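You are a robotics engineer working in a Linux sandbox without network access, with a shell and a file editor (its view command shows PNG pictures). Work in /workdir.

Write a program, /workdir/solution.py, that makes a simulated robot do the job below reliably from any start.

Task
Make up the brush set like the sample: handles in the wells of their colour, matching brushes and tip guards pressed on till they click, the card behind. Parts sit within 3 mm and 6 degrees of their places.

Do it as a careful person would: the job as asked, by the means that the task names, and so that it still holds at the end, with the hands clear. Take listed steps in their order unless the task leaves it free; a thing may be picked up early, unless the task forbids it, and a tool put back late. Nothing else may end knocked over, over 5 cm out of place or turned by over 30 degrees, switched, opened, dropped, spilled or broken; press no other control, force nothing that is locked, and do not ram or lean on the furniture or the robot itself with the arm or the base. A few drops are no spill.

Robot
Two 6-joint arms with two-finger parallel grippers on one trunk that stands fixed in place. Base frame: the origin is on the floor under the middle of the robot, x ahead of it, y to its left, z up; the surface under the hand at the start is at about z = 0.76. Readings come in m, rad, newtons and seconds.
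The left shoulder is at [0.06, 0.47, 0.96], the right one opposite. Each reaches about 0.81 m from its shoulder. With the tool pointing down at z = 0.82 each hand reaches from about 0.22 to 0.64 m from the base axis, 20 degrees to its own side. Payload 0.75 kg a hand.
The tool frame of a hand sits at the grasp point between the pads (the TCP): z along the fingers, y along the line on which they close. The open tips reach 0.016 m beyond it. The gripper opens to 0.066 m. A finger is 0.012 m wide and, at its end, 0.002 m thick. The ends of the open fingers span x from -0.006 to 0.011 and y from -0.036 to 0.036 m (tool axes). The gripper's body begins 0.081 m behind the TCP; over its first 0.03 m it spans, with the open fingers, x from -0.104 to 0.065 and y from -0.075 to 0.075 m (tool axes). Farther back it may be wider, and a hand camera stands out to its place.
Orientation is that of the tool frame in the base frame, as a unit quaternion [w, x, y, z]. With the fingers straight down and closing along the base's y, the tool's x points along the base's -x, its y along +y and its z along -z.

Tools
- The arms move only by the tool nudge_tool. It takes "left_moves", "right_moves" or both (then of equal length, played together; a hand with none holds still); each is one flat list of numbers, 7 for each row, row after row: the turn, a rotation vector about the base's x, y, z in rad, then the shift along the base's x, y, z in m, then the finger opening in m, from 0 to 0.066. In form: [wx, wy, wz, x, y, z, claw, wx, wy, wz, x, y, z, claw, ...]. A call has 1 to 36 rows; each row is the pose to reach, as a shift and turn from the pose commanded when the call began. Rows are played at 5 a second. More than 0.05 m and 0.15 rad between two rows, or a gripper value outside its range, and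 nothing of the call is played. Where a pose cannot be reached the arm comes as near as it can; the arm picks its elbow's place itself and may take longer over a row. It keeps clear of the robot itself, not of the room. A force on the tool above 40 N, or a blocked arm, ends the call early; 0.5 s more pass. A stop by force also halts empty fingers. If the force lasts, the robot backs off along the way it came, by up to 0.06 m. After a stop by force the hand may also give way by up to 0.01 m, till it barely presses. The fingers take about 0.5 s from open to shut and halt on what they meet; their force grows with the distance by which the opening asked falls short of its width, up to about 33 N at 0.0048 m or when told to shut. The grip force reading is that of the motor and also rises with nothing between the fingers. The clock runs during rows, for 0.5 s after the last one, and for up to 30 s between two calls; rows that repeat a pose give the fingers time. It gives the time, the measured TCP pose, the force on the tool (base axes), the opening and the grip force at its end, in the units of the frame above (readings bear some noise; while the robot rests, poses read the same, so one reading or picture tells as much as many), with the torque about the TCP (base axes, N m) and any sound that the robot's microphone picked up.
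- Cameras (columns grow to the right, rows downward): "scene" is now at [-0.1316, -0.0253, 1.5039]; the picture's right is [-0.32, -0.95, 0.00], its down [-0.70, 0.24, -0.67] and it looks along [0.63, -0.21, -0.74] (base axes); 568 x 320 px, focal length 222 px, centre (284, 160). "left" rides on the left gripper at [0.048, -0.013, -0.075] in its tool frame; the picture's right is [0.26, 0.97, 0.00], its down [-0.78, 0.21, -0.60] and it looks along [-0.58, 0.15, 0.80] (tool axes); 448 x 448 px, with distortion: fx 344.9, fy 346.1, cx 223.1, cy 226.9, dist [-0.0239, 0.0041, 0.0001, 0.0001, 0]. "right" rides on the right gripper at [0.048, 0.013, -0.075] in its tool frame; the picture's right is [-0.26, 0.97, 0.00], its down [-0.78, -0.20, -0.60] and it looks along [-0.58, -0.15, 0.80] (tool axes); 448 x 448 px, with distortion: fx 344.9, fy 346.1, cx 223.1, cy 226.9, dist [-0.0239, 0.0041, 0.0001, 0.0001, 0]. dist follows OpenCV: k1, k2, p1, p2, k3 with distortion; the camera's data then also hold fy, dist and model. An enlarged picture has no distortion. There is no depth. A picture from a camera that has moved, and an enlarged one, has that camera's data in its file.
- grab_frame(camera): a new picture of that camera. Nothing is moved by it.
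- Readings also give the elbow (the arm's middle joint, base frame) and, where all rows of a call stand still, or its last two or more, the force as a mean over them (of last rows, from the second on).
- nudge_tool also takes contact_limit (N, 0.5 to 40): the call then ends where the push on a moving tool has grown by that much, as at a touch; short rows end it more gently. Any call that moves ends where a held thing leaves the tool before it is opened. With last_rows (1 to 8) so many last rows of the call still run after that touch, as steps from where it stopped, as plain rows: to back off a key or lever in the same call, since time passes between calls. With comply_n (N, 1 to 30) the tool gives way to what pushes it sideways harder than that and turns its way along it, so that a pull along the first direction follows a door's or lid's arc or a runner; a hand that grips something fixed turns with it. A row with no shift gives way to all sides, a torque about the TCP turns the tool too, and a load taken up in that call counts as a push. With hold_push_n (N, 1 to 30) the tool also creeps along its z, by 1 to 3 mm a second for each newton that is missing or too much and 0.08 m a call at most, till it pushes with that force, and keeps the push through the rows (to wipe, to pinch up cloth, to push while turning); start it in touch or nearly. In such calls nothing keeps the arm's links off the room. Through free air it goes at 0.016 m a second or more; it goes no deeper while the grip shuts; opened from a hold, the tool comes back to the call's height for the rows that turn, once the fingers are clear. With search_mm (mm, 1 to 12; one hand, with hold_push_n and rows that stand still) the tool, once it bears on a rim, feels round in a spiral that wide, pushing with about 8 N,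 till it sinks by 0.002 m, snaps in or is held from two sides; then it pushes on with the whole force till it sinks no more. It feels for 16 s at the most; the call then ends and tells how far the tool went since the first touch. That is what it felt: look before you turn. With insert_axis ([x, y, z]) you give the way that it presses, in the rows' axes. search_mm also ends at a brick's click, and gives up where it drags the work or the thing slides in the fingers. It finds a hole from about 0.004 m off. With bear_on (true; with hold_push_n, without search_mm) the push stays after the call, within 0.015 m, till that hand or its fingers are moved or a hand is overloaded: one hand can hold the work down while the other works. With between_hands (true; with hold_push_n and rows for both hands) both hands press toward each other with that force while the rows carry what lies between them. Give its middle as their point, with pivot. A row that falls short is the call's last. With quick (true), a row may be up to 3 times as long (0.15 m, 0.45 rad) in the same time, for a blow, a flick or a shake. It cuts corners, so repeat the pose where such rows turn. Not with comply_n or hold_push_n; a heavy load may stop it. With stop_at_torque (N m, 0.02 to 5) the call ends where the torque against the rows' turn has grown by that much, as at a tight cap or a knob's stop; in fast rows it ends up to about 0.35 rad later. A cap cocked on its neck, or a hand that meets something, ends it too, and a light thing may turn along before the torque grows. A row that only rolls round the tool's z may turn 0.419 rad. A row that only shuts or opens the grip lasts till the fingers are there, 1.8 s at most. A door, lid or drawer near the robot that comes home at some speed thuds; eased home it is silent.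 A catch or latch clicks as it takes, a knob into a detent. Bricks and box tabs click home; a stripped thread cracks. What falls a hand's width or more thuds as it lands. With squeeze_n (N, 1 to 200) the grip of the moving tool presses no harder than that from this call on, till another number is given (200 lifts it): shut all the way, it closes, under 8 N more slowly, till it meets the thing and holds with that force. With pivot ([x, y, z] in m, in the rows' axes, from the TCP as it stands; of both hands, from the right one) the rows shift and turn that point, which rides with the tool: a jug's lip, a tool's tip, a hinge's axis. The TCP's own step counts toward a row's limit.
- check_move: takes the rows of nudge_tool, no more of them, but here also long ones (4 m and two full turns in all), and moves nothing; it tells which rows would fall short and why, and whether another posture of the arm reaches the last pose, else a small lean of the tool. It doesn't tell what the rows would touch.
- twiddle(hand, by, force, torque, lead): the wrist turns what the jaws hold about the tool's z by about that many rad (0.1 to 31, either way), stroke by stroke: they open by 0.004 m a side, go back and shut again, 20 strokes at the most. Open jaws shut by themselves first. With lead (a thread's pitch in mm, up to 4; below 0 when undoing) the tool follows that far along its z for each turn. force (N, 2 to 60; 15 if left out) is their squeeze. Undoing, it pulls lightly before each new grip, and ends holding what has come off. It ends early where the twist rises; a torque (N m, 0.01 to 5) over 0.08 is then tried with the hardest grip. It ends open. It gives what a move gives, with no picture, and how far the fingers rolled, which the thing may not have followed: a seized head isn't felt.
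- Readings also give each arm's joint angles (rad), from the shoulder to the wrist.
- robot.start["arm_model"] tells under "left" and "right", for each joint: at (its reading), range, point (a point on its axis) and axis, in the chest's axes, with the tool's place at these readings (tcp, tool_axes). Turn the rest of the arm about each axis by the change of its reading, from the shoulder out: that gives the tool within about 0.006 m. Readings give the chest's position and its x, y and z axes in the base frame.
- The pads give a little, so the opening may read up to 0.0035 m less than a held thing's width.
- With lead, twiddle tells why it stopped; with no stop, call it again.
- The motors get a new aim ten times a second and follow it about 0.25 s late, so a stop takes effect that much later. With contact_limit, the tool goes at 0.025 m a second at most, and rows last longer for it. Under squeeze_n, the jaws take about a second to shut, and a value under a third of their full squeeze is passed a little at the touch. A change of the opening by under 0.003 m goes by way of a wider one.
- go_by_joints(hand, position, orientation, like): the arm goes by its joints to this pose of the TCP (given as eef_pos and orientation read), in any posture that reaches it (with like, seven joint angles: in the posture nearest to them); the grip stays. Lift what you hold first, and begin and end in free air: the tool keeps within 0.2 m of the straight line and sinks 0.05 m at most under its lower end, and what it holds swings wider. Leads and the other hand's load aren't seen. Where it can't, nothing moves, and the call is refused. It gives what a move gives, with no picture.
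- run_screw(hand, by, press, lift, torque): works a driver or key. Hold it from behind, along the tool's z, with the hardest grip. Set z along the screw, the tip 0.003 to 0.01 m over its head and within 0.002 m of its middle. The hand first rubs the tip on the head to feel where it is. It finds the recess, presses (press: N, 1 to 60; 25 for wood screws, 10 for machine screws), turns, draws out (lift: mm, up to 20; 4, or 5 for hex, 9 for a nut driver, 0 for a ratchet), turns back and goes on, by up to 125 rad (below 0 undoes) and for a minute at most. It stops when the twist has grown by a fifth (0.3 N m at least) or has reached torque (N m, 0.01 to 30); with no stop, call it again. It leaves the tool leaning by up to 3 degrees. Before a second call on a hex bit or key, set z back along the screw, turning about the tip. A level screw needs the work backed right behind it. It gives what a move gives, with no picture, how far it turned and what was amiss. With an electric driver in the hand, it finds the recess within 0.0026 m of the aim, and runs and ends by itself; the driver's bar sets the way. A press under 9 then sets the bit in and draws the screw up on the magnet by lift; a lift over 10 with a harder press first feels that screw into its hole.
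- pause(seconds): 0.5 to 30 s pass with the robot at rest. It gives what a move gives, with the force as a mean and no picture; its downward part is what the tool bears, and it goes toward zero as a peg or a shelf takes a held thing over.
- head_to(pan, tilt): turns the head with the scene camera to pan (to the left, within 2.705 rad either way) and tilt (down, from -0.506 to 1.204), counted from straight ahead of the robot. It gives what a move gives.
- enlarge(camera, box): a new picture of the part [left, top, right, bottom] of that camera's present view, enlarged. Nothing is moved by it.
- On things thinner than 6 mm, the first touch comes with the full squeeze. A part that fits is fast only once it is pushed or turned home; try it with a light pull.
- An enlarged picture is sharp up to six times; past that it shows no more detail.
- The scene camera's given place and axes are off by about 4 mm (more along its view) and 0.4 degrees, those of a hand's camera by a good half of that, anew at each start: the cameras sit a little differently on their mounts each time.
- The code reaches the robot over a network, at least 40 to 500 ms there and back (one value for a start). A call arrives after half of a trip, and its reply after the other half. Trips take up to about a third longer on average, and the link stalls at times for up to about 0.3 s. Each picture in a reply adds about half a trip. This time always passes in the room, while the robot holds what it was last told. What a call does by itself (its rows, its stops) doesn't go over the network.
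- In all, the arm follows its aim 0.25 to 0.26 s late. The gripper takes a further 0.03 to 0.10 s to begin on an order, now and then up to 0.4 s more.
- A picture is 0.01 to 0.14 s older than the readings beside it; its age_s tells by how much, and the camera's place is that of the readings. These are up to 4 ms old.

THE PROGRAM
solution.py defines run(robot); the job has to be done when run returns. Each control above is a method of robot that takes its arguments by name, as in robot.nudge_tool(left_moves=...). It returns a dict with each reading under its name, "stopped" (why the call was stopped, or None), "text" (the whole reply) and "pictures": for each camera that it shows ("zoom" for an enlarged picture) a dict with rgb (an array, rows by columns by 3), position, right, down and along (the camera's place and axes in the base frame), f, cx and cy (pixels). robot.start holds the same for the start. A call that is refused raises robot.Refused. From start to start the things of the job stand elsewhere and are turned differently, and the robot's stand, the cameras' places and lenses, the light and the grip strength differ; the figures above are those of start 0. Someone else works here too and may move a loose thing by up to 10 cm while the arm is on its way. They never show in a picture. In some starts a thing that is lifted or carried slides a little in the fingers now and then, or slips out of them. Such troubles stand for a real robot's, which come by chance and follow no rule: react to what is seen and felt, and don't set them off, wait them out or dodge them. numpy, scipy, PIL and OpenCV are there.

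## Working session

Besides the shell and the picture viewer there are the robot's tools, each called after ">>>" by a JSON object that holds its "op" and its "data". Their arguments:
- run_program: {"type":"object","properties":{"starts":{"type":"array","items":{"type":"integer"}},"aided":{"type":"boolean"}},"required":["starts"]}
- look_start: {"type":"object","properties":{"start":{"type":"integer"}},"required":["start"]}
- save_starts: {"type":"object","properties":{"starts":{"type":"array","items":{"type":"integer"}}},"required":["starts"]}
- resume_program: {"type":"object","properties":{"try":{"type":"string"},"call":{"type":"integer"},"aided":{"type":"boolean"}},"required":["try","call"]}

Start 0 reads:
time_s: 0.0
left_eef_pos: [0.2883, 0.0166, 1.0603]
left_orientation: [-0.003, 0.003, 1.0, 0.008]
left_contact_force: [0.0, -0.4, 0.1]
left_ft_torque: [0.04, 0.03, -0.02]
left_grip_width: 0.066
left_finger_force: 0.0
left_joint angles: [1.105, 0.641, 0.0, 0.607, 0.0, 1.913, 1.1]
left_elbow: [0.162, 0.2669, 1.165]
right_eef_pos: [0.3554, -0.3745, 1.0314]
right_orientation: [-0.005, -0.001, 1.0, -0.001]
right_contact_force: [0.1, -0.3, -1.2]
right_ft_torque: [0.02, -0.03, 0.03]
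right_grip_width: 0.066
right_finger_force: 0.1
right_joint angles: [0.312, -0.148, 0.0, 1.834, 0.002, 1.468, 0.309]
right_elbow: [0.0738, -0.466, 1.2658]
chest position: [-0.0, 0.0001, 0.9601]
chest axes: [[1.0, 0.0, 0.0], [0.0, 1.0, 0.0], [0.0, 0.0, 1.0]]
head pan, tilt: [-0.325, 0.838]
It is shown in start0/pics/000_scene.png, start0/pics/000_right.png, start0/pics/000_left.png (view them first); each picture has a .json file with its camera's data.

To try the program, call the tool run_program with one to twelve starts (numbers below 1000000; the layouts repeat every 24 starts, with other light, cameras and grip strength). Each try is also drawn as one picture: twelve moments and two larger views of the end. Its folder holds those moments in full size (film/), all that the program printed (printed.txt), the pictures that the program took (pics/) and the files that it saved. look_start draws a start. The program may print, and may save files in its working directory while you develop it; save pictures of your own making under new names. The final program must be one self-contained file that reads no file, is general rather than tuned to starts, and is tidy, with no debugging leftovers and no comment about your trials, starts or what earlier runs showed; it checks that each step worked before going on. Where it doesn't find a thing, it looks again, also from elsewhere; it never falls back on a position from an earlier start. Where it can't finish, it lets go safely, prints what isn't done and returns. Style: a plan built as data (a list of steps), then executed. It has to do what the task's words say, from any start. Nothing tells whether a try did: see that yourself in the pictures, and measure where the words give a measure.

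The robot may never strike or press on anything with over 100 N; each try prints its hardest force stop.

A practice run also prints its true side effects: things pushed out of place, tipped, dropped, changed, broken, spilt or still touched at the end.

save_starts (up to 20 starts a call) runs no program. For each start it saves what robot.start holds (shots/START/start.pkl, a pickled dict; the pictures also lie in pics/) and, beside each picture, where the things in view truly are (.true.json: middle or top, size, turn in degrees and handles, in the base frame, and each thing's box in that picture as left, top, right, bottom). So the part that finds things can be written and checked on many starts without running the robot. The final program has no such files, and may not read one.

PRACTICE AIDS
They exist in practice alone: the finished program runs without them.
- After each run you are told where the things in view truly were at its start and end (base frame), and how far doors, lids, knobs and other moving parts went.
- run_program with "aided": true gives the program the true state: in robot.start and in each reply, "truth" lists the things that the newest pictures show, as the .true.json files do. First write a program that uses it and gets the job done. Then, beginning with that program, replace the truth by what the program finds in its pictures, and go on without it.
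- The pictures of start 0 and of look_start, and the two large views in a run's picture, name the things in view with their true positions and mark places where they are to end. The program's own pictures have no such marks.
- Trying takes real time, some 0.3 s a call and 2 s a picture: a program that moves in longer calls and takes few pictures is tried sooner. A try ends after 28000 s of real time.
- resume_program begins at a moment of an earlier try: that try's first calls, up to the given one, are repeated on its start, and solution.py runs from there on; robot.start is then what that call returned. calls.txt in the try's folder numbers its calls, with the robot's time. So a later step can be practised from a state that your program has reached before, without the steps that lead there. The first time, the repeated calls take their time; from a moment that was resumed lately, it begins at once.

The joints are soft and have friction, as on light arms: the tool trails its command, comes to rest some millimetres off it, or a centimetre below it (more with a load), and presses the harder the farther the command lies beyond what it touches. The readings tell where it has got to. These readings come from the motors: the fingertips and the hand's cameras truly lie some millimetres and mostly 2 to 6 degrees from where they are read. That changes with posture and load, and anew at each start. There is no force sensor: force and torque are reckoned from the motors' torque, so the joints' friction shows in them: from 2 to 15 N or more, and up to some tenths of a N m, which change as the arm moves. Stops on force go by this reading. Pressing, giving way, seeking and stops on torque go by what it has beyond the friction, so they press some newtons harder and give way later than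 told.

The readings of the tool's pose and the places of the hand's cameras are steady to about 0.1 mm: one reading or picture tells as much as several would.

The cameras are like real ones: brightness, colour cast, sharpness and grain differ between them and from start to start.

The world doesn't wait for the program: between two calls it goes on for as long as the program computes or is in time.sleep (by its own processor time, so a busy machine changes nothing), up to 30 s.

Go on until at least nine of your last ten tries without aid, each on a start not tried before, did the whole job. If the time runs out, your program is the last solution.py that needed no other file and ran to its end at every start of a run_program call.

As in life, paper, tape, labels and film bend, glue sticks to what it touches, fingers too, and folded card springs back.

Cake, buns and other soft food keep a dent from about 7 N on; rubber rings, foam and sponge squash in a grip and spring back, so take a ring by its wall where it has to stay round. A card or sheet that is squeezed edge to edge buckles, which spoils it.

```bash
cd /workdir; ls -laR . | head -50; cat start0/pics/*.json; nproc; python3 -V
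```

```text
.:
total 16
drwxr-xr-x  4 agent agent 4096 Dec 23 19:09 .
drwxr-xr-x 22 root  root  4096 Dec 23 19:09 ..
drwxr-xr-x  2 agent agent 4096 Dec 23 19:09 pics
drwxr-xr-x  3 agent agent 4096 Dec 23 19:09 start0

./pics:
total 8
drwxr-xr-x 2 agent agent 4096 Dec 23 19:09 .
drwxr-xr-x 4 agent agent 4096 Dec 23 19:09 ..

./start0:
total 12
drwxr-xr-x 3 agent agent 4096 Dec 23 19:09 .
drwxr-xr-x 4 agent agent 4096 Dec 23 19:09 ..
drwxr-xr-x 2 agent agent 4096 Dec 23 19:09 pics

./start0/pics:
total 916
drwxr-xr-x 2 agent agent   4096 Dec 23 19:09 .
drwxr-xr-x 3 agent agent   4096 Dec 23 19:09 ..
-rw-r--r-- 1 agent agent    274 Jan  1  1970 000_left.json
-rw-r--r-- 1 agent agent 285146 Jan  1  1970 000_left.png
-rw-r--r-- 1 agent agent    275 Jan  1  1970 000_right.json
-rw-r--r-- 1 agent agent 328141 Jan  1  1970 000_right.png
-rw-r--r-- 1 agent agent    200 Jan  1  1970 000_scene.json
-rw-r--r-- 1 agent agent 297885 Jan  1  1970 000_scene.png
{"position": [0.2414, 0.0038, 1.135], "right": [-0.251, 0.9678, 0.0182], "down": [0.7812, 0.1915, 0.5942], "along": [0.5716, 0.1634, -0.8042], "f": 344.9, "cx": 223.1, "cy": 226.9, "fy": 346.1, "dist": [-0.0239, 0.0041, 0.0001, 0.0001, 0], "model": "radial", "age_s": 0.092}{"position": [0.3092, -0.3615, 1.1068], "right": [0.2547, 0.967, -0.0048], "down": [0.782, -0.203, 0.5893], "along": [0.5689, -0.1539, -0.8079], "f": 344.9, "cx": 223.1, "cy": 226.9, "fy": 346.1, "dist": [-0.0239, 0.0041, 0.0001, 0.0001, 0], "model": "radial", "age_s": 0.11}{"position": [-0.1316, -0.0253, 1.5039], "right": [-0.3186, -0.9479, 0.0], "down": [-0.7045, 0.2368, -0.669], "along": [0.6341, -0.2132, -0.7433], "f": 222.0, "cx": 284.0, "cy": 160.0, "age_s": 0.096}2
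Python 3.13.15
```

View /workdir/start0/pics/000_scene.png

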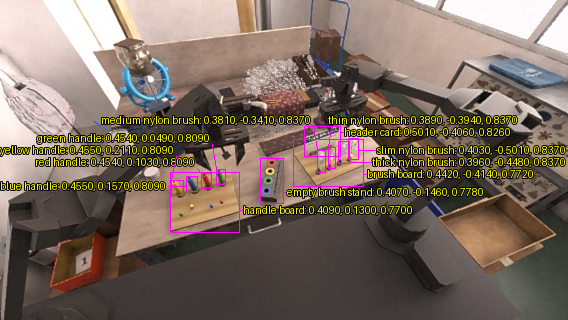

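View /workdir/start0/pics/000_right.png

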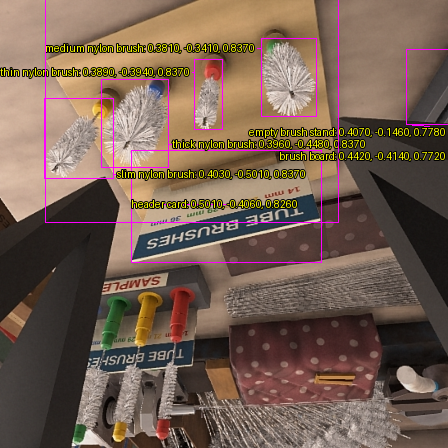

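View /workdir/start0/pics/000_left.png

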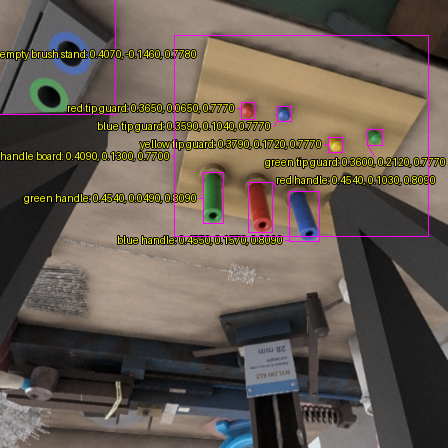

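>>> {"op": "save_starts", "data": {"starts": [0,1,2,3,4,5,6,7,8,9,10,11]}}

```text
shots/0: start.pkl, pics/000_scene.true.json, pics/000_right.true.json, pics/000_left.true.json
shots/1: start.pkl, pics/000_scene.true.json, pics/000_right.true.json, pics/000_left.true.json
shots/2: start.pkl, pics/000_scene.true.json, pics/000_right.true.json, pics/000_left.true.json
shots/3: start.pkl, pics/000_scene.true.json, pics/000_right.true.json, pics/000_left.true.json
shots/4: start.pkl, pics/000_scene.true.json, pics/000_right.true.json, pics/000_left.true.json
shots/5: start.pkl, pics/000_scene.true.json, pics/000_right.true.json, pics/000_left.true.json
shots/6: start.pkl, pics/000_scene.true.json, pics/000_right.true.json, pics/000_left.true.json
shots/7: start.pkl, pics/000_scene.true.json, pics/000_right.true.json, pics/000_left.true.json
shots/8: start.pkl, pics/000_scene.true.json, pics/000_right.true.json, pics/000_left.true.json
shots/9: start.pkl, pics/000_scene.true.json, pics/000_right.true.json, pics/000_left.true.json
shots/10: start.pkl, pics/000_scene.true.json, pics/000_right.true.json, pics/000_left.true.json
shots/11: start.pkl, pics/000_scene.true.json, pics/000_right.true.json, pics/000_left.true.json
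```

>>> {"op": "look_start", "data": {"start": 1}}

```text
time_s: 0.0
left_eef_pos: [0.3514, 0.0139, 0.9812]
left_orientation: [-0.004, 0.003, 1.0, 0.008]
left_contact_force: [0.1, -1.1, -0.4]
left_ft_torque: [-0.02, 0.02, 0.0]
left_grip_width: 0.0661
left_finger_force: 0.0
left_joint angles: [1.002, 0.749, 0.0, 0.684, 0.0, 1.73, 0.997]
left_elbow: [0.1929, 0.261, 1.139]
right_eef_pos: [0.3266, -0.2614, 1.103]
right_orientation: [-0.003, 0.0, 1.0, -0.004]
right_contact_force: [0.0, -0.9, 0.8]
right_ft_torque: [-0.03, -0.01, 0.01]
right_grip_width: 0.0661
right_finger_force: 0.1
right_joint angles: [0.665, -0.054, 0.0, 1.492, -0.002, 1.716, 0.663]
right_elbow: [0.094, -0.443, 1.2628]
chest position: [0.0, -0.0, 0.9599]
chest axes: [[1.0, -0.0002, 0.0], [0.0002, 1.0, 0.0], [0.0, 0.0, 1.0]]
head pan, tilt: [-0.267, 1.014]
pictures: runs/002_start1/pics/000_scene.png, runs/002_start1/pics/000_right.png, runs/002_start1/pics/000_left.png
```

```bash
cd /workdir; for c in scene left right; do python3 -c "
import json,sys
d=json.load(open('shots/0/pics/000_$c.true.json'))
print(json.dumps(d))
"; done; python3 -c "
import pickle
d=pickle.load(open('shots/0/start.pkl','rb'))
for k,v in d.items():
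    if k=='pictures':
        for c in v: print(c,{a:(b if a!='rgb' else b.shape) for a,b in v[c].items()})
    else: print(k,repr(v))
"; ls shots/0/pics
```

```text
{"time_s": 0.0, "things": [{"name": "empty brush stand", "centre": [0.407, -0.146, 0.778], "size": [0.2, 0.066, 0.036], "yaw": 155.0, "tilt": 0, "foot_top_z": [0.76, 0.796], "box": [260, 158, 283, 203]}, {"name": "red handle", "centre": [0.454, 0.103, 0.809], "size": [0.02, 0.02, 0.08], "yaw": -90.0, "tilt": 0, "foot_top_z": [0.769, 0.849], "box": [201, 173, 211, 188]}, {"name": "yellow handle", "centre": [0.455, 0.211, 0.809], "size": [0.02, 0.02, 0.08], "yaw": -90.0, "tilt": 0, "foot_top_z": [0.769, 0.849], "box": [171, 180, 183, 195]}, {"name": "green handle", "centre": [0.454, 0.049, 0.809], "size": [0.02, 0.02, 0.08], "yaw": -90.0, "tilt": 0, "foot_top_z": [0.769, 0.849], "box": [216, 169, 225, 184]}, {"name": "blue handle", "centre": [0.455, 0.157, 0.809], "size": [0.02, 0.02, 0.08], "yaw": -90.0, "tilt": 0, "foot_top_z": [0.769, 0.849], "box": [186, 176, 197, 191]}, {"name": "header card", "centre": [0.501, -0.406, 0.826], "size": [0.17, 0.003, 0.115], "yaw": -82.0, "tilt": 0, "foot_top_z": [0.769, 0.884], "box": [304, 126, 340, 156]}, {"name": "thin nylon brush", "centre": [0.389, -0.394, 0.837], "size": [0.014, 0.014, 0.134], "yaw": -82.0, "tilt": 0, "foot_top_z": [0.77, 0.904], "box": [328, 147, 335, 168]}, {"name": "red tip guard", "centre": [0.365, 0.065, 0.777], "size": [0.012, 0.012, 0.016], "yaw": 93.0, "tilt": 0, "foot_top_z": [0.769, 0.785]}, {"name": "slim nylon brush", "centre": [0.403, -0.501, 0.837], "size": [0.02, 0.02, 0.134], "yaw": -82.0, "tilt": 0, "foot_top_z": [0.77, 0.904], "box": [348, 138, 358, 159]}, {"name": "yellow tip guard", "centre": [0.379, 0.172, 0.777], "size": [0.012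, 0.012, 0.016], "yaw": -46.0, "tilt": 0, "foot_top_z": [0.769, 0.785]}, {"name": "medium nylon brush", "centre": [0.381, -0.341, 0.837], "size": [0.028, 0.028, 0.134], "yaw": -82.0, "tilt": 0, "foot_top_z": [0.77, 0.904], "box": [317, 150, 325, 172]}, {"name": "green tip guard", "centre": [0.36, 0.212, 0.777], "size": [0.012, 0.012, 0.016], "yaw": -90.0, "tilt": 0, "foot_top_z": [0.769, 0.785]}, {"name": "thick nylon brush", "centre": [0.396, -0.448, 0.837], "size": [0.035, 0.035, 0.134], "yaw": -82.0, "tilt": 0, "foot_top_z": [0.77, 0.904], "box": [338, 141, 349, 163]}, {"name": "blue tip guard", "centre": [0.359, 0.104, 0.777], "size": [0.012, 0.012, 0.016], "yaw": -90.0, "tilt": 0, "foot_top_z": [0.769, 0.785]}, {"name": "brush board", "centre": [0.442, -0.414, 0.772], "size": [0.24, 0.2, 0.025], "yaw": -82.0, "tilt": 0, "foot_top_z": [0.76, 0.785], "box": [293, 139, 363, 186]}, {"name": "handle board", "centre": [0.409, 0.13, 0.77], "size": [0.24, 0.2, 0.021], "yaw": -90.0, "tilt": 0, "foot_top_z": [0.76, 0.781], "box": [170, 172, 239, 232]}]}
{"time_s": 0.0, "things": [{"name": "empty brush stand", "centre": [0.407, -0.146, 0.778], "size": [0.2, 0.066, 0.036], "yaw": 155.0, "tilt": 0, "foot_top_z": [0.76, 0.796], "box": [-5, -2, 115, 114]}, {"name": "red handle", "centre": [0.454, 0.103, 0.809], "size": [0.02, 0.02, 0.08], "yaw": -90.0, "tilt": 0, "foot_top_z": [0.769, 0.849], "box": [248, 182, 272, 232]}, {"name": "yellow handle", "centre": [0.455, 0.211, 0.809], "size": [0.02, 0.02, 0.08], "yaw": -90.0, "tilt": 0, "foot_top_z": [0.769, 0.849]}, {"name": "green handle", "centre": [0.454, 0.049, 0.809], "size": [0.02, 0.02, 0.08], "yaw": -90.0, "tilt": 0, "foot_top_z": [0.769, 0.849], "box": [203, 172, 223, 223]}, {"name": "blue handle", "centre": [0.455, 0.157, 0.809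], "size": [0.02, 0.02, 0.08], "yaw": -90.0, "tilt": 0, "foot_top_z": [0.769, 0.849], "box": [289, 191, 319, 241]}, {"name": "header card", "centre": [0.501, -0.406, 0.826], "size": [0.17, 0.003, 0.115], "yaw": -82.0, "tilt": 0, "foot_top_z": [0.769, 0.884]}, {"name": "thin nylon brush", "centre": [0.389, -0.394, 0.837], "size": [0.014, 0.014, 0.134], "yaw": -82.0, "tilt": 0, "foot_top_z": [0.77, 0.904]}, {"name": "red tip guard", "centre": [0.365, 0.065, 0.777], "size": [0.012, 0.012, 0.016], "yaw": 93.0, "tilt": 0, "foot_top_z": [0.769, 0.785], "box": [241, 102, 254, 119]}, {"name": "slim nylon brush", "centre": [0.403, -0.501, 0.837], "size": [0.02, 0.02, 0.134], "yaw": -82.0, "tilt": 0, "foot_top_z": [0.77, 0.904]}, {"name": "yellow tip guard", "centre": [0.379, 0.172, 0.777], "size": [0.012, 0.012, 0.016], "yaw": -46.0, "tilt": 0, "foot_top_z": [0.769, 0.785], "box": [328, 137, 342, 152]}, {"name": "medium nylon brush", "centre": [0.381, -0.341, 0.837], "size": [0.028, 0.028, 0.134], "yaw": -82.0, "tilt": 0, "foot_top_z": [0.77, 0.904]}, {"name": "green tip guard", "centre": [0.36, 0.212, 0.777], "size": [0.012, 0.012, 0.016], "yaw": -90.0, "tilt": 0, "foot_top_z": [0.769, 0.785], "box": [367, 129, 382, 145]}, {"name": "thick nylon brush", "centre": [0.396, -0.448, 0.837], "size": [0.035, 0.035, 0.134], "yaw": -82.0, "tilt": 0, "foot_top_z": [0.77, 0.904]}, {"name": "blue tip guard", "centre": [0.359, 0.104, 0.777], "size": [0.012, 0.012, 0.016], "yaw": -90.0, "tilt": 0, "foot_top_z": [0.769, 0.785], "box": [277, 106, 291, 121]}, {"name": "brush board", "centre": [0.442, -0.414, 0.772], "size": [0.24, 0.2, 0.025], "yaw": -82.0, "tilt": 0, "foot_top_z": [0.76, 0.785]}, {"name": "handle board", "centre": [0.409, 0.13, 0.77], "size": [0.24, 0.2, 0.021], "yaw": -90.0, "tilt":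 0, "foot_top_z": [0.76, 0.781], "box": [174, 35, 428, 236]}]}
{"time_s": 0.0, "things": [{"name": "empty brush stand", "centre": [0.407, -0.146, 0.778], "size": [0.2, 0.066, 0.036], "yaw": 155.0, "tilt": 0, "foot_top_z": [0.76, 0.796], "box": [406, 49, 452, 124]}, {"name": "red handle", "centre": [0.454, 0.103, 0.809], "size": [0.02, 0.02, 0.08], "yaw": -90.0, "tilt": 0, "foot_top_z": [0.769, 0.849]}, {"name": "yellow handle", "centre": [0.455, 0.211, 0.809], "size": [0.02, 0.02, 0.08], "yaw": -90.0, "tilt": 0, "foot_top_z": [0.769, 0.849]}, {"name": "green handle", "centre": [0.454, 0.049, 0.809], "size": [0.02, 0.02, 0.08], "yaw": -90.0, "tilt": 0, "foot_top_z": [0.769, 0.849]}, {"name": "blue handle", "centre": [0.455, 0.157, 0.809], "size": [0.02, 0.02, 0.08], "yaw": -90.0, "tilt": 0, "foot_top_z": [0.769, 0.849]}, {"name": "header card", "centre": [0.501, -0.406, 0.826], "size": [0.17, 0.003, 0.115], "yaw": -82.0, "tilt": 0, "foot_top_z": [0.769, 0.884], "box": [131, 150, 321, 262]}, {"name": "thin nylon brush", "centre": [0.389, -0.394, 0.837], "size": [0.014, 0.014, 0.134], "yaw": -82.0, "tilt": 0, "foot_top_z": [0.77, 0.904], "box": [194, 59, 222, 129]}, {"name": "red tip guard", "centre": [0.365, 0.065, 0.777], "size": [0.012, 0.012, 0.016], "yaw": 93.0, "tilt": 0, "foot_top_z": [0.769, 0.785]}, {"name": "slim nylon brush", "centre": [0.403, -0.501, 0.837], "size": [0.02, 0.02, 0.134], "yaw": -82.0, "tilt": 0, "foot_top_z": [0.77, 0.904], "box": [44, 98, 113, 178]}, {"name": "yellow tip guard", "centre": [0.379, 0.172, 0.777], "size": [0.012, 0.012, 0.016], "yaw": -46.0, "tilt": 0, "foot_top_z": [0.769, 0.785]}, {"name": "medium nylon brush", "centre": [0.381, -0.341, 0.837], "size": [0.028, 0.028, 0.134], "yaw": -82.0, "tilt": 0, "foot_top_z": [0.77, 0.904], "box":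 [261, 38, 316, 116]}, {"name": "green tip guard", "centre": [0.36, 0.212, 0.777], "size": [0.012, 0.012, 0.016], "yaw": -90.0, "tilt": 0, "foot_top_z": [0.769, 0.785]}, {"name": "thick nylon brush", "centre": [0.396, -0.448, 0.837], "size": [0.035, 0.035, 0.134], "yaw": -82.0, "tilt": 0, "foot_top_z": [0.77, 0.904], "box": [101, 79, 168, 167]}, {"name": "blue tip guard", "centre": [0.359, 0.104, 0.777], "size": [0.012, 0.012, 0.016], "yaw": -90.0, "tilt": 0, "foot_top_z": [0.769, 0.785]}, {"name": "brush board", "centre": [0.442, -0.414, 0.772], "size": [0.24, 0.2, 0.025], "yaw": -82.0, "tilt": 0, "foot_top_z": [0.76, 0.785], "box": [45, -2, 338, 222]}, {"name": "handle board", "centre": [0.409, 0.13, 0.77], "size": [0.24, 0.2, 0.021], "yaw": -90.0, "tilt": 0, "foot_top_z": [0.76, 0.781]}]}
stopped None
text 'time_s: 0.0\nleft_eef_pos: [0.2883, 0.0166, 1.0603]\nleft_orientation: [-0.003, 0.003, 1.0, 0.008]\nleft_contact_force: [0.0, -0.4, 0.1]\nleft_ft_torque: [0.04, 0.03, -0.02]\nleft_grip_width: 0.066\nleft_finger_force: 0.0\nleft_joint angles: [1.105, 0.641, 0.0, 0.607, 0.0, 1.913, 1.1]\nleft_elbow: [0.162, 0.2669, 1.165]\nright_eef_pos: [0.3554, -0.3745, 1.0314]\nright_orientation: [-0.005, -0.001, 1.0, -0.001]\nright_contact_force: [0.1, -0.3, -1.2]\nright_ft_torque: [0.02, -0.03, 0.03]\nright_grip_width: 0.066\nright_finger_force: 0.1\nright_joint angles: [0.312, -0.148, 0.0, 1.834, 0.002, 1.468, 0.309]\nright_elbow: [0.0738, -0.466, 1.2658]\nchest position: [-0.0, 0.0001, 0.9601]\nchest axes: [[1.0, 0.0, 0.0], [0.0, 1.0, 0.0], [0.0, 0.0, 1.0]]\nhead pan, tilt: [-0.325, 0.838]'
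time_s 0.0
left_eef_pos [0.2883, 0.0166, 1.0603]
left_orientation [-0.003, 0.003, 1.0, 0.008]
left_contact_force [0.0, -0.4, 0.1]
left_ft_torque [0.04, 0.03, -0.02]
left_grip_width 0.066
left_finger_force 0.0
left_joint angles [1.105, 0.641, 0.0, 0.607, 0.0, 1.913, 1.1]
left_elbow [0.162, 0.2669, 1.165]
right_eef_pos [0.3554, -0.3745, 1.0314]
right_orientation [-0.005, -0.001, 1.0, -0.001]
right_contact_force [0.1, -0.3, -1.2]
right_ft_torque [0.02, -0.03, 0.03]
right_grip_width 0.066
right_finger_force 0.1
right_joint angles [0.312, -0.148, 0.0, 1.834, 0.002, 1.468, 0.309]
right_elbow [0.0738, -0.466, 1.2658]
chest position [-0.0, 0.0001, 0.9601]
chest axes [[1.0, 0.0, 0.0], [0.0, 1.0, 0.0], [0.0, 0.0, 1.0]]
head pan, tilt [-0.325, 0.838]
scene {'position': array([-0.1316, -0.0253,  1.5039]), 'right': array([-0.3186, -0.9479,  0.    ]), 'down': array([-0.7045,  0.2368, -0.669 ]), 'along': array([ 0.6341, -0.2132, -0.7433]), 'f': 222.0, 'cx': 284.0, 'cy': 160.0, 'age_s': 0.096, 'rgb': (320, 568, 3)}
right {'position': array([ 0.3092, -0.3615,  1.1068]), 'right': array([ 0.2547,  0.967 , -0.0048]), 'down': array([ 0.782 , -0.203 ,  0.5893]), 'along': array([ 0.5689, -0.1539, -0.8079]), 'f': 344.9, 'cx': 223.1, 'cy': 226.9, 'fy': 346.1, 'dist': array([-0.0239,  0.0041,  0.0001,  0.0001,  0.    ]), 'model': 'radial', 'age_s': 0.11, 'rgb': (448, 448, 3)}
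left {'position': array([0.2414, 0.0038, 1.135 ]), 'right': array([-0.251 ,  0.9678,  0.0182]), 'down': array([0.7812, 0.1915, 0.5942]), 'along': array([ 0.5716,  0.1634, -0.8042]), 'f': 344.9, 'cx': 223.1, 'cy': 226.9, 'fy': 346.1, 'dist': array([-0.0239,  0.0041,  0.0001,  0.0001,  0.    ]), 'model': 'radial', 'age_s': 0.092, 'rgb': (448, 448, 3)}
arm_model {'left': {'at': [1.10479, 0.64054, 0.0, 0.6065, -0.00017, 1.91288, 1.09938], 'range': [[-3.05433, 3.05433], [-1.81514, 1.22173], [0.0, 0.0], [0.03491, 3.10669], [-3.05433, 3.05433], [-1.8326, 2.19911], [-3.05433, 3.05433]], 'point': [[0.06, 0.47, -0.0481], [0.06, 0.47, 0.0], [0.06, 0.47, 0.0], [0.162, 0.2672, 0.205], [0.2472, 0.0978, 0.2686], [0.2898, 0.0131, 0.3004], [0.2889, 0.0148, 0.1957]], 'axis': [[0.0, 0.0, -1.0], [0.8934, 0.4493, 0.0], [0.0, 0.0, 0.0], [0.8934, 0.4493, 0.0], [-0.4259, 0.847, -0.3181], [0.8934, 0.4493, 0.0002], [0.0081, -0.0165, 0.9998]], 'slides': [False, False, False, False, False, False, False], 'tcp': [0.2882, 0.0164, 0.1007], 'tool_axes': [[-1.0, 0.0046, 0.0073], [0.0047, 0.9999, 0.0164], [-0.0073, 0.0165, -0.9998]]}, 'right': {'at': [0.31189, -0.148, 0.0, 1.83364, 0.00105, 1.46712, 0.3091], 'range': [[-3.05433, 3.05433], [-1.81514, 1.22173], [0.0, 0.0], [0.03491, 3.10669], [-3.05433, 3.05433], [-1.8326, 2.19911], [-3.05433, 3.05433]], 'point': [[0.06, -0.47, -0.048], [0.06, -0.47, 0.0], [0.06, -0.47, 0.0], [0.0739, -0.4655, 0.3055], [0.263, -0.4045, 0.2826], [0.3576, -0.3741, 0.2711], [0.3564, -0.3743, 0.1664]], 'axis': [[0.0, 0.0, 1.0], [-0.3068, 0.9518, 0.0], [0.0, 0.0, 0.0], [-0.3068, 0.9518, 0.0], [0.9455, 0.3048, -0.1146], [-0.3067, 0.9518, 0.001], [-0.0109, -0.0024, -0.9999]], 'slides': [False, False, False, False, False, False, False], 'tcp': [0.3555, -0.3745, 0.0714], 'tool_axes':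 [[-0.9999, -0.0018, 0.0101], [-0.0019, 1.0, -0.0024], [-0.0101, -0.0024, -0.9999]]}}
000_left.json
000_left.png
000_left.true.json
000_right.json
000_right.png
000_right.true.json
000_scene.json
000_scene.png
000_scene.true.json
```

View /workdir/runs/002_start1/pics/000_scene.png

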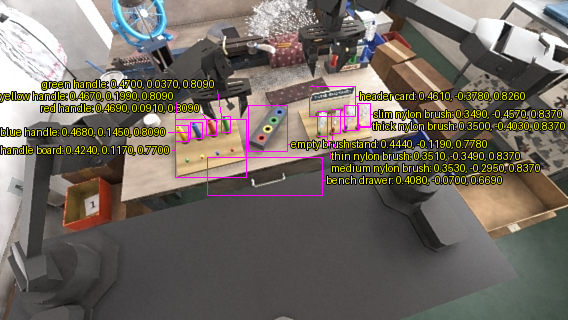

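>>> {"op": "save_starts", "data": {"starts": [12,13,14,15,16,17,18,19,20,21,22,23]}}

```text
shots/12: start.pkl, pics/000_scene.true.json, pics/000_right.true.json, pics/000_left.true.json
shots/13: start.pkl, pics/000_scene.true.json, pics/000_right.true.json, pics/000_left.true.json
shots/14: start.pkl, pics/000_scene.true.json, pics/000_right.true.json, pics/000_left.true.json
shots/15: start.pkl, pics/000_scene.true.json, pics/000_right.true.json, pics/000_left.true.json
shots/16: start.pkl, pics/000_scene.true.json, pics/000_right.true.json, pics/000_left.true.json
shots/17: start.pkl, pics/000_scene.true.json, pics/000_right.true.json, pics/000_left.true.json
shots/18: start.pkl, pics/000_scene.true.json, pics/000_right.true.json, pics/000_left.true.json
shots/19: start.pkl, pics/000_scene.true.json, pics/000_right.true.json, pics/000_left.true.json
shots/20: start.pkl, pics/000_scene.true.json, pics/000_right.true.json, pics/000_left.true.json
shots/21: start.pkl, pics/000_scene.true.json, pics/000_right.true.json, pics/000_left.true.json
shots/22: start.pkl, pics/000_scene.true.json, pics/000_right.true.json, pics/000_left.true.json
shots/23: start.pkl, pics/000_scene.true.json, pics/000_right.true.json, pics/000_left.true.json
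```

```bash
cd /workdir; cat > lay.py <<'E'
import json,pickle,os
for s in range(24):
    if not os.path.exists(f'shots/{s}'): continue
    d=json.load(open(f'shots/{s}/pics/000_scene.true.json'))
    st=pickle.load(open(f'shots/{s}/start.pkl','rb'))
    T={t['name']:t for t in d['things']}
    print(s,' | '.join(f"{n[:7]} {T[n]['centre']} {T[n]['yaw']}" for n in ['empty brush stand','handle board','brush board','header card'] if n in T), [n for n in T if not any(k in n for k in ['handle','brush','guard','card'])])
    print('    ',st['left_eef_pos'],st['right_eef_pos'],st['chest position'],st['head pan, tilt'], st['pictures']['scene']['f'], st['pictures']['left']['f'],st['pictures']['right']['f'])
E
python3 lay.py; python3 -c "
from PIL import Image
im=Image.open('shots/0/pics/000_scene.png'); im.crop((150,80,400,250)).resize((1500,1020),Image.BICUBIC).save('v.png')
a=Image.open('shots/0/pics/000_right.png').resize((896,896),Image.BICUBIC);b=Image.open('shots/0/pics/000_left.png').resize((896,896),Image.BICUBIC)
c=Image.new('RGB',(1792,896));c.paste(a,(0,0));c.paste(b,(896,0));c.save('v2.png')"
```

```text
0 empty b [0.407, -0.146, 0.778] 155.0 | handle  [0.409, 0.13, 0.77] -90.0 | brush b [0.442, -0.414, 0.772] -82.0 | header  [0.501, -0.406, 0.826] -82.0 []
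     [0.2883, 0.0166, 1.0603] [0.3554, -0.3745, 1.0314] [-0.0, 0.0001, 0.9601] [-0.325, 0.838] 222.0 344.9 344.9
1 empty b [0.444, -0.119, 0.778] -42.0 | handle  [0.424, 0.117, 0.77] -89.0 | header  [0.461, -0.378, 0.826] -91.0 ['bench drawer']
     [0.3514, 0.0139, 0.9812] [0.3266, -0.2614, 1.103] [0.0, -0.0, 0.9599] [-0.267, 1.014] 232.3 344.9 344.9
2 empty b [0.426, -0.113, 0.778] -173.0 | handle  [0.413, 0.107, 0.77] -89.0 | header  [0.505, -0.402, 0.826] -86.0 []
     [0.3491, 0.0455, 0.9822] [0.3092, -0.2818, 1.0985] [-0.0, 0.0, 0.9601] [-0.171, 0.775] 251.0 344.9 344.9
3 empty b [0.418, -0.089, 0.778] -172.0 | handle  [0.431, 0.145, 0.77] -86.0 | brush b [0.438, -0.355, 0.772] -85.0 | header  [0.497, -0.35, 0.826] -85.0 []
     [0.3514, 0.0174, 0.982] [0.4326, -0.3701, 1.0502] [-0.0, -0.0002, 0.9599] [-0.361, 0.871] 236.5 344.9 344.9
4 empty b [0.401, -0.151, 0.778] 53.0 | handle  [0.459, 0.096, 0.77] -88.0 | brush b [0.41, -0.392, 0.772] -92.0 | header  [0.47, -0.394, 0.826] -92.0 []
     [0.3517, 0.0068, 0.9814] [0.3762, -0.3647, 1.0535] [0.0, 0.0001, 0.9601] [-0.049, 0.723] 235.8 344.9 344.9
5 empty b [0.421, -0.129, 0.778] -170.0 | handle  [0.418, 0.096, 0.77] -82.0 | brush b [0.452, -0.382, 0.772] -89.0 | header  [0.511, -0.381, 0.826] -89.0 []
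     [0.3515, -0.0067, 0.9811] [0.3653, -0.3372, 1.0591] [-0.0001, 0.0, 0.9601] [-0.133, 0.846] 207.7 344.9 344.9
6 empty b [0.377, -0.113, 0.778] 142.0 | handle  [0.356, 0.165, 0.77] -94.0 | brush b [0.364, -0.35, 0.772] -90.0 | header  [0.424, -0.35, 0.826] -90.0 ['bench drawer']
     [0.3518, 0.0109, 0.9815] [0.333, -0.2522, 1.1085] [-0.0001, -0.0001, 0.96] [-0.29, 0.791] 263.2 344.9 344.9
7 empty b [0.434, -0.14, 0.778] 123.0 | handle  [0.407, 0.114, 0.77] -90.0 | brush b [0.426, -0.434, 0.772] -96.0 | header  [0.486, -0.44, 0.826] -96.0 []
     [0.3508, 0.0226, 0.9815] [0.3371, -0.3951, 1.0107] [0.0, 0.0001, 0.9599] [-0.077, 1.005] 190.9 344.9 344.9
8 empty b [0.418, -0.121, 0.778] 153.0 | handle  [0.466, 0.135, 0.77] -96.0 | brush b [0.423, -0.45, 0.772] -102.0 | header  [0.482, -0.463, 0.826] -102.0 []
     [0.3502, 0.0309, 0.9819] [0.3697, -0.3077, 1.0285] [-0.0001, -0.0, 0.9599] [-0.255, 0.99] 194.1 344.9 344.9
9 empty b [0.383, -0.209, 0.778] -153.0 | brush b [0.373, -0.458, 0.772] -95.0 | header  [0.433, -0.463, 0.826] -95.0 ['bristle hank', 'paper band', 'cup lid', 'dotted arm cloth']
     [0.4098, 0.5594, 0.9654] [0.3584, -0.435, 1.0552] [0.0001, 0.0001, 0.9601] [-0.164, 1.096] 211.3 344.9 344.9
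10 empty b [0.431, -0.152, 0.778] 47.0 | handle  [0.432, 0.13, 0.77] -101.0 | brush b [0.427, -0.415, 0.772] -83.0 | header  [0.486, -0.408, 0.826] -83.0 []
     [0.351, 0.0222, 0.9813] [0.408, -0.4293, 1.0435] [0.0, -0.0002, 0.96] [0.014, 1.07] 213.0 344.9 344.9
11 empty b [0.406, -0.126, 0.778] 105.0 | handle  [0.444, 0.156, 0.77] -88.0 | brush b [0.41, -0.41, 0.772] -92.0 | header  [0.47, -0.412, 0.826] -92.0 ['bench drawer']
     [0.3525, -0.0025, 0.9815] [0.398, -0.3391, 1.024] [-0.0001, -0.0001, 0.96] [-0.312, 1.009] 240.0 344.9 344.9
12 empty b [0.362, -0.125, 0.778] 102.0 | handle  [0.441, 0.161, 0.77] -94.0 | header  [0.467, -0.404, 0.826] -93.0 []
     [0.3494, 0.0431, 0.9823] [0.3554, -0.3579, 1.1126] [-0.0, -0.0001, 0.9602] [-0.298, 0.794] 212.0 344.9 344.9
13 empty b [0.364, -0.129, 0.778] -91.0 | handle  [0.457, 0.111, 0.77] -89.0 | brush b [0.426, -0.413, 0.772] -84.0 | header  [0.485, -0.406, 0.826] -84.0 ['dotted arm cloth']
     [0.2865, 0.0322, 1.0614] [0.3852, -0.3671, 1.0449] [0.0001, 0.0001, 0.96] [-0.255, 1.018] 249.8 344.9 344.9
14 empty b [0.37, -0.114, 0.778] 11.0 | handle  [0.379, 0.101, 0.77] -97.0 | header  [0.453, -0.491, 0.826] -89.0 []
     [0.3519, 0.0165, 0.9814] [0.3347, -0.3712, 1.0812] [0.0002, -0.0, 0.96] [-0.194, 0.887] 238.5 344.9 344.9
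15 empty b [0.378, -0.151, 0.778] 133.0 | handle  [0.378, 0.089, 0.77] -95.0 | header  [0.438, -0.453, 0.826] -76.0 ['bench drawer']
     [0.2855, -0.0354, 0.9816] [0.3413, -0.4185, 1.1141] [0.0, 0.0001, 0.9599] [-0.103, 0.927] 260.2 344.9 344.9
16 empty b [0.43, -0.137, 0.778] -119.0 | handle  [0.425, 0.157, 0.77] -86.0 | brush b [0.417, -0.409, 0.772] -95.0 | header  [0.476, -0.415, 0.826] -95.0 []
     [0.3489, 0.049, 1.0296] [0.4073, -0.4289, 1.092] [-0.0001, -0.0002, 0.9599] [-0.354, 0.984] 259.9 344.9 344.9
17 empty b [0.479, -0.146, 0.778] -93.0 | handle  [0.42, 0.164, 0.77] -81.0 | header  [0.491, -0.438, 0.826] -99.0 []
     [0.3506, 0.0335, 0.9819] [0.3851, -0.4065, 1.096] [0.0001, 0.0, 0.9599] [-0.14, 0.7] 217.7 344.9 344.9
18 empty b [0.415, -0.109, 0.778] -86.0 | handle  [0.373, 0.137, 0.77] -86.0 | brush b [0.385, -0.379, 0.772] -89.0 | header  [0.445, -0.378, 0.826] -89.0 []
     [0.3512, 0.0098, 0.9801] [0.4237, -0.4023, 1.0464] [-0.0, 0.0001, 0.9599] [-0.175, 0.838] 244.2 344.9 344.9
19 empty b [0.385, -0.098, 0.778] -15.0 | handle  [0.356, 0.154, 0.77] -89.0 | brush b [0.37, -0.382, 0.772] -85.0 | header  [0.429, -0.377, 0.826] -85.0 []
     [0.285, 0.0452, 1.0657] [0.4201, -0.3828, 1.0817] [-0.0001, -0.0, 0.96] [-0.084, 1.091] 212.6 344.9 344.9
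20 empty b [0.394, -0.132, 0.778] -108.0 | brush b [0.409, -0.423, 0.772] -88.0 | header  [0.469, -0.421, 0.826] -88.0 ['dotted arm cloth']
     [0.2872, 0.025, 1.0512] [0.3986, -0.3218, 1.0086] [-0.0001, 0.0001, 0.9601] [-0.131, 0.958] 204.4 344.9 344.9
21 empty b [0.406, -0.187, 0.778] -99.0 | handle  [0.371, 0.081, 0.77] -100.0 | brush b [0.383, -0.466, 0.772] -103.0 | header  [0.441, -0.48, 0.826] -103.0 []
     [0.2874, -0.008, 0.9808] [0.2807, -0.3627, 1.0322] [0.0001, 0.0001, 0.9599] [-0.241, 0.958] 242.2 344.9 344.9
22 empty b [0.365, -0.063, 0.778] 138.0 | handle  [0.416, 0.178, 0.77] -94.0 | header  [0.442, -0.366, 0.826] -89.0 []
     [0.3458, 0.066, 1.0202] [0.3456, -0.2347, 1.07] [-0.0, -0.0001, 0.9599] [-0.257, 0.913] 262.8 344.9 344.9
23 empty b [0.433, -0.135, 0.778] 21.0 | handle  [0.423, 0.128, 0.77] -86.0 | brush b [0.442, -0.401, 0.772] -90.0 | header  [0.502, -0.4, 0.826] -90.0 []
     [0.3511, 0.0176, 0.9818] [0.3735, -0.4078, 1.0075] [-0.0001, 0.0, 0.9601] [0.035, 0.93] 218.2 344.9 344.9
```

View /workdir/v.png

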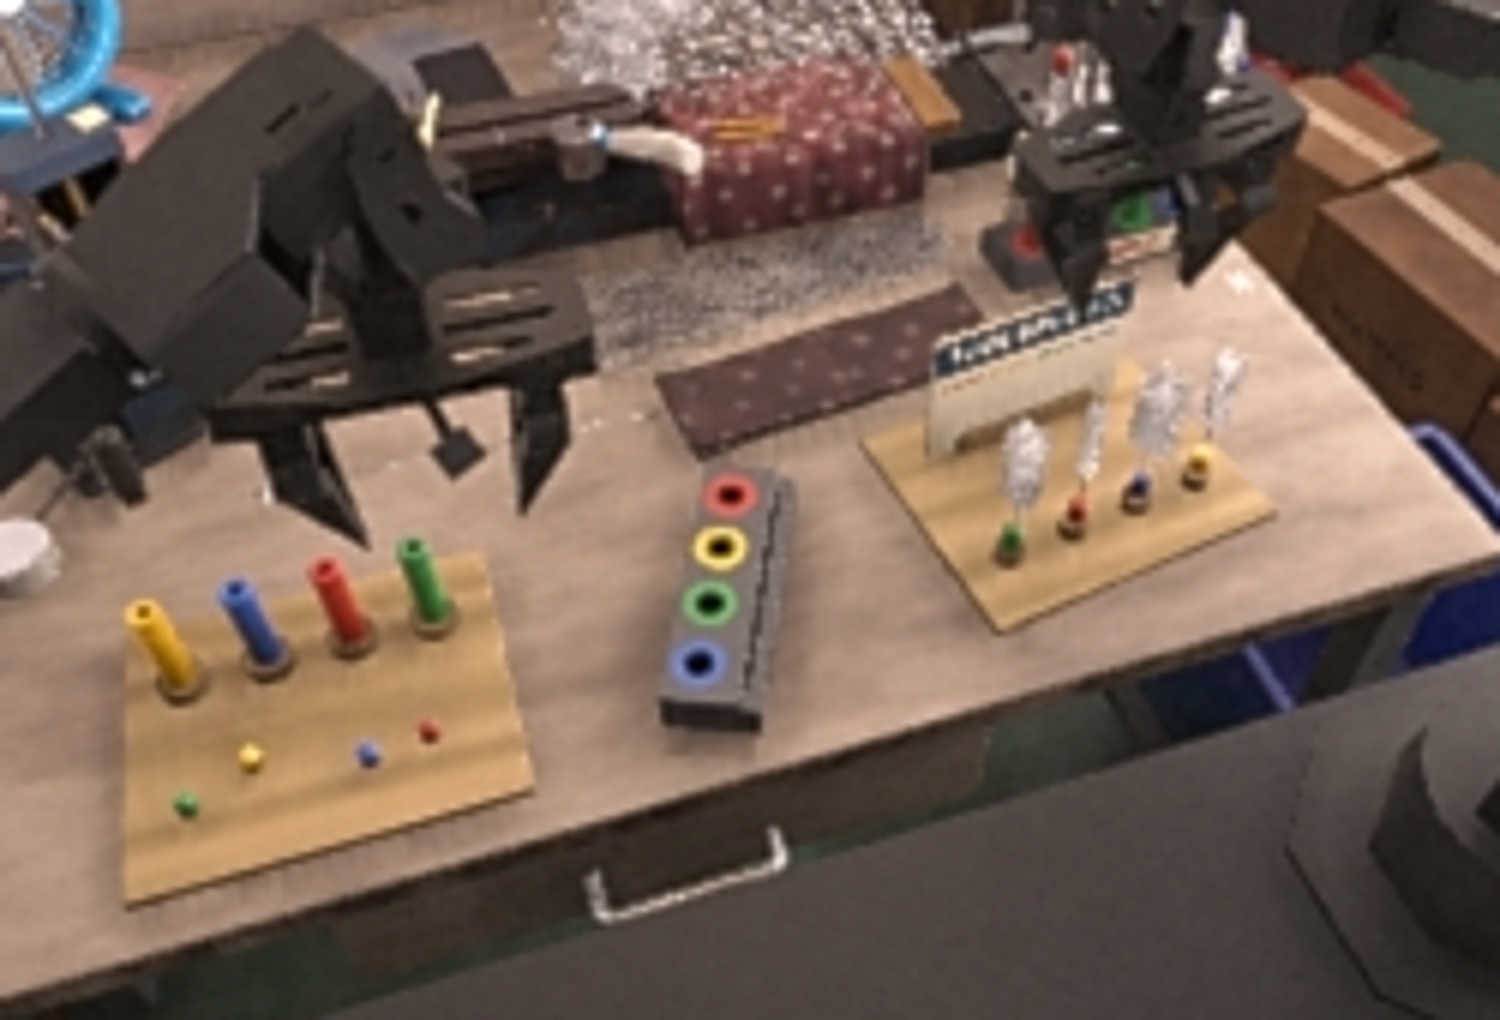

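View /workdir/v2.png

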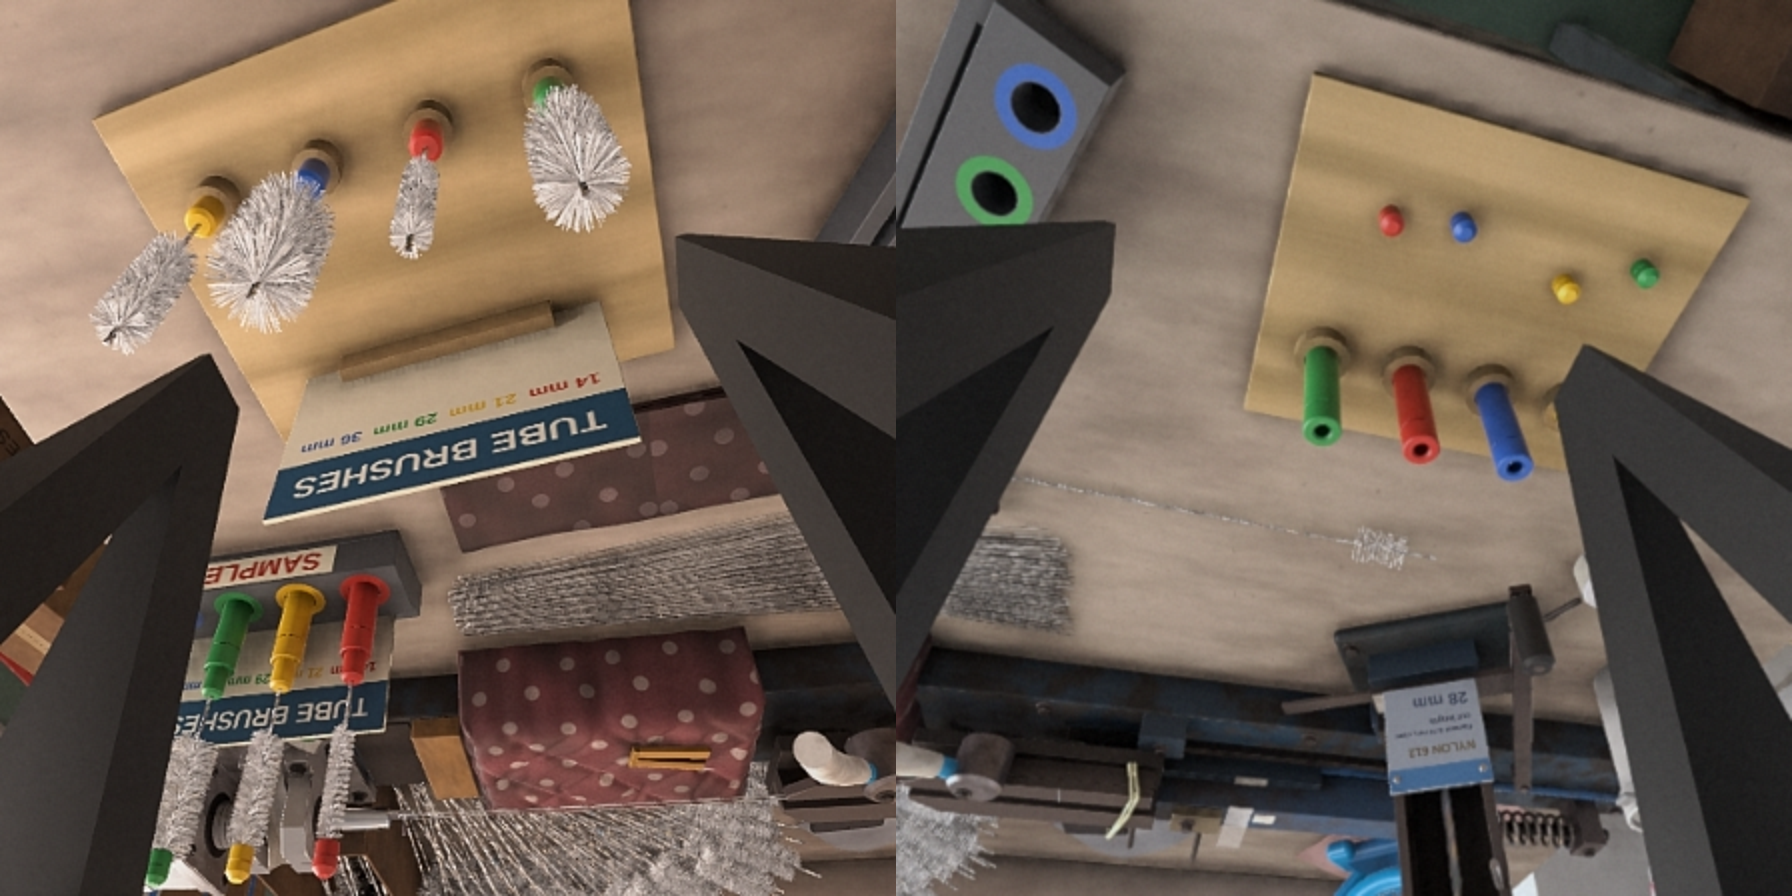

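```bash
mkdir -p /workdir/dev && cd /workdir && cat > solution.py <<'E'
import numpy as np, pickle, time
from scipy.spatial.transform import Rotation as Rot
def R_of(q): return Rot.from_quat([q[1],q[2],q[3],q[0]]).as_matrix()
def tool(az,tilt):
    R0=np.array([[-1,0,0],[0,1,0],[0,0,-1.]])
    return Rot.from_euler('z',az).as_matrix()@Rot.from_euler('y',-tilt).as_matrix()@R0
def run(robot):
    s=robot.start
    cmd={h:[np.array(s[h+'_eef_pos']),R_of(s[h+'_orientation'])] for h in('left','right')}
    def go(h,p,R,g=0.066):
        p0,R0=cmd[h]; p=np.array(p,float)
        w=Rot.from_matrix(R@R0.T).as_rotvec(); d=p-p0
        n=int(max(np.linalg.norm(w)/0.12,np.linalg.norm(d)/0.03))+1
        rows=[]
        for i in range(1,n+1): rows+=list(w*i/n)+list(d*i/n)+[g]
        t=time.time()
        r=robot.nudge_tool(**{h+'_moves':[float(x) for x in rows]})
        cmd[h]=[p,R]
        print(h,p,'real',time.time()-t,list(r['pictures']));print(r['text']); print({k:v for k,v in r.items() if k not in('text','pictures','truth')})
        return r
    T={t['name']:t for t in s['truth']} if isinstance(s['truth'],list) else s['truth']
    print(type(s['truth']),T)
    go('left',[0.33,0.13,0.92],tool(np.radians(-30),np.radians(10)))
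    r=robot.enlarge(camera='left',box=[100,50,324,274]); print(r['text'],{k:v for k,v in r['pictures']['zoom'].items() if k!='rgb'},r['pictures']['zoom']['rgb'].shape)
    go('right',[0.39,-0.15,0.92],tool(np.radians(40),np.radians(0)))
    r=robot.enlarge(camera='right',box=[100,0,324,224])
    r=robot.head_to(pan=-0.45,tilt=0.7); print(r['text'])
    r=robot.enlarge(camera='scene',box=[234,120,334,200]);print(r['text'],r['pictures']['zoom']['rgb'].shape)
    r=robot.grab_frame(camera='scene');print(r['text'])
    r=robot.pause(seconds=0.5);print(r['text'],list(r))
    print(robot.check_move(right_moves=[0,0,0,0.3,0,0,0.06])['text'])
E
```

```text
(no output)
```

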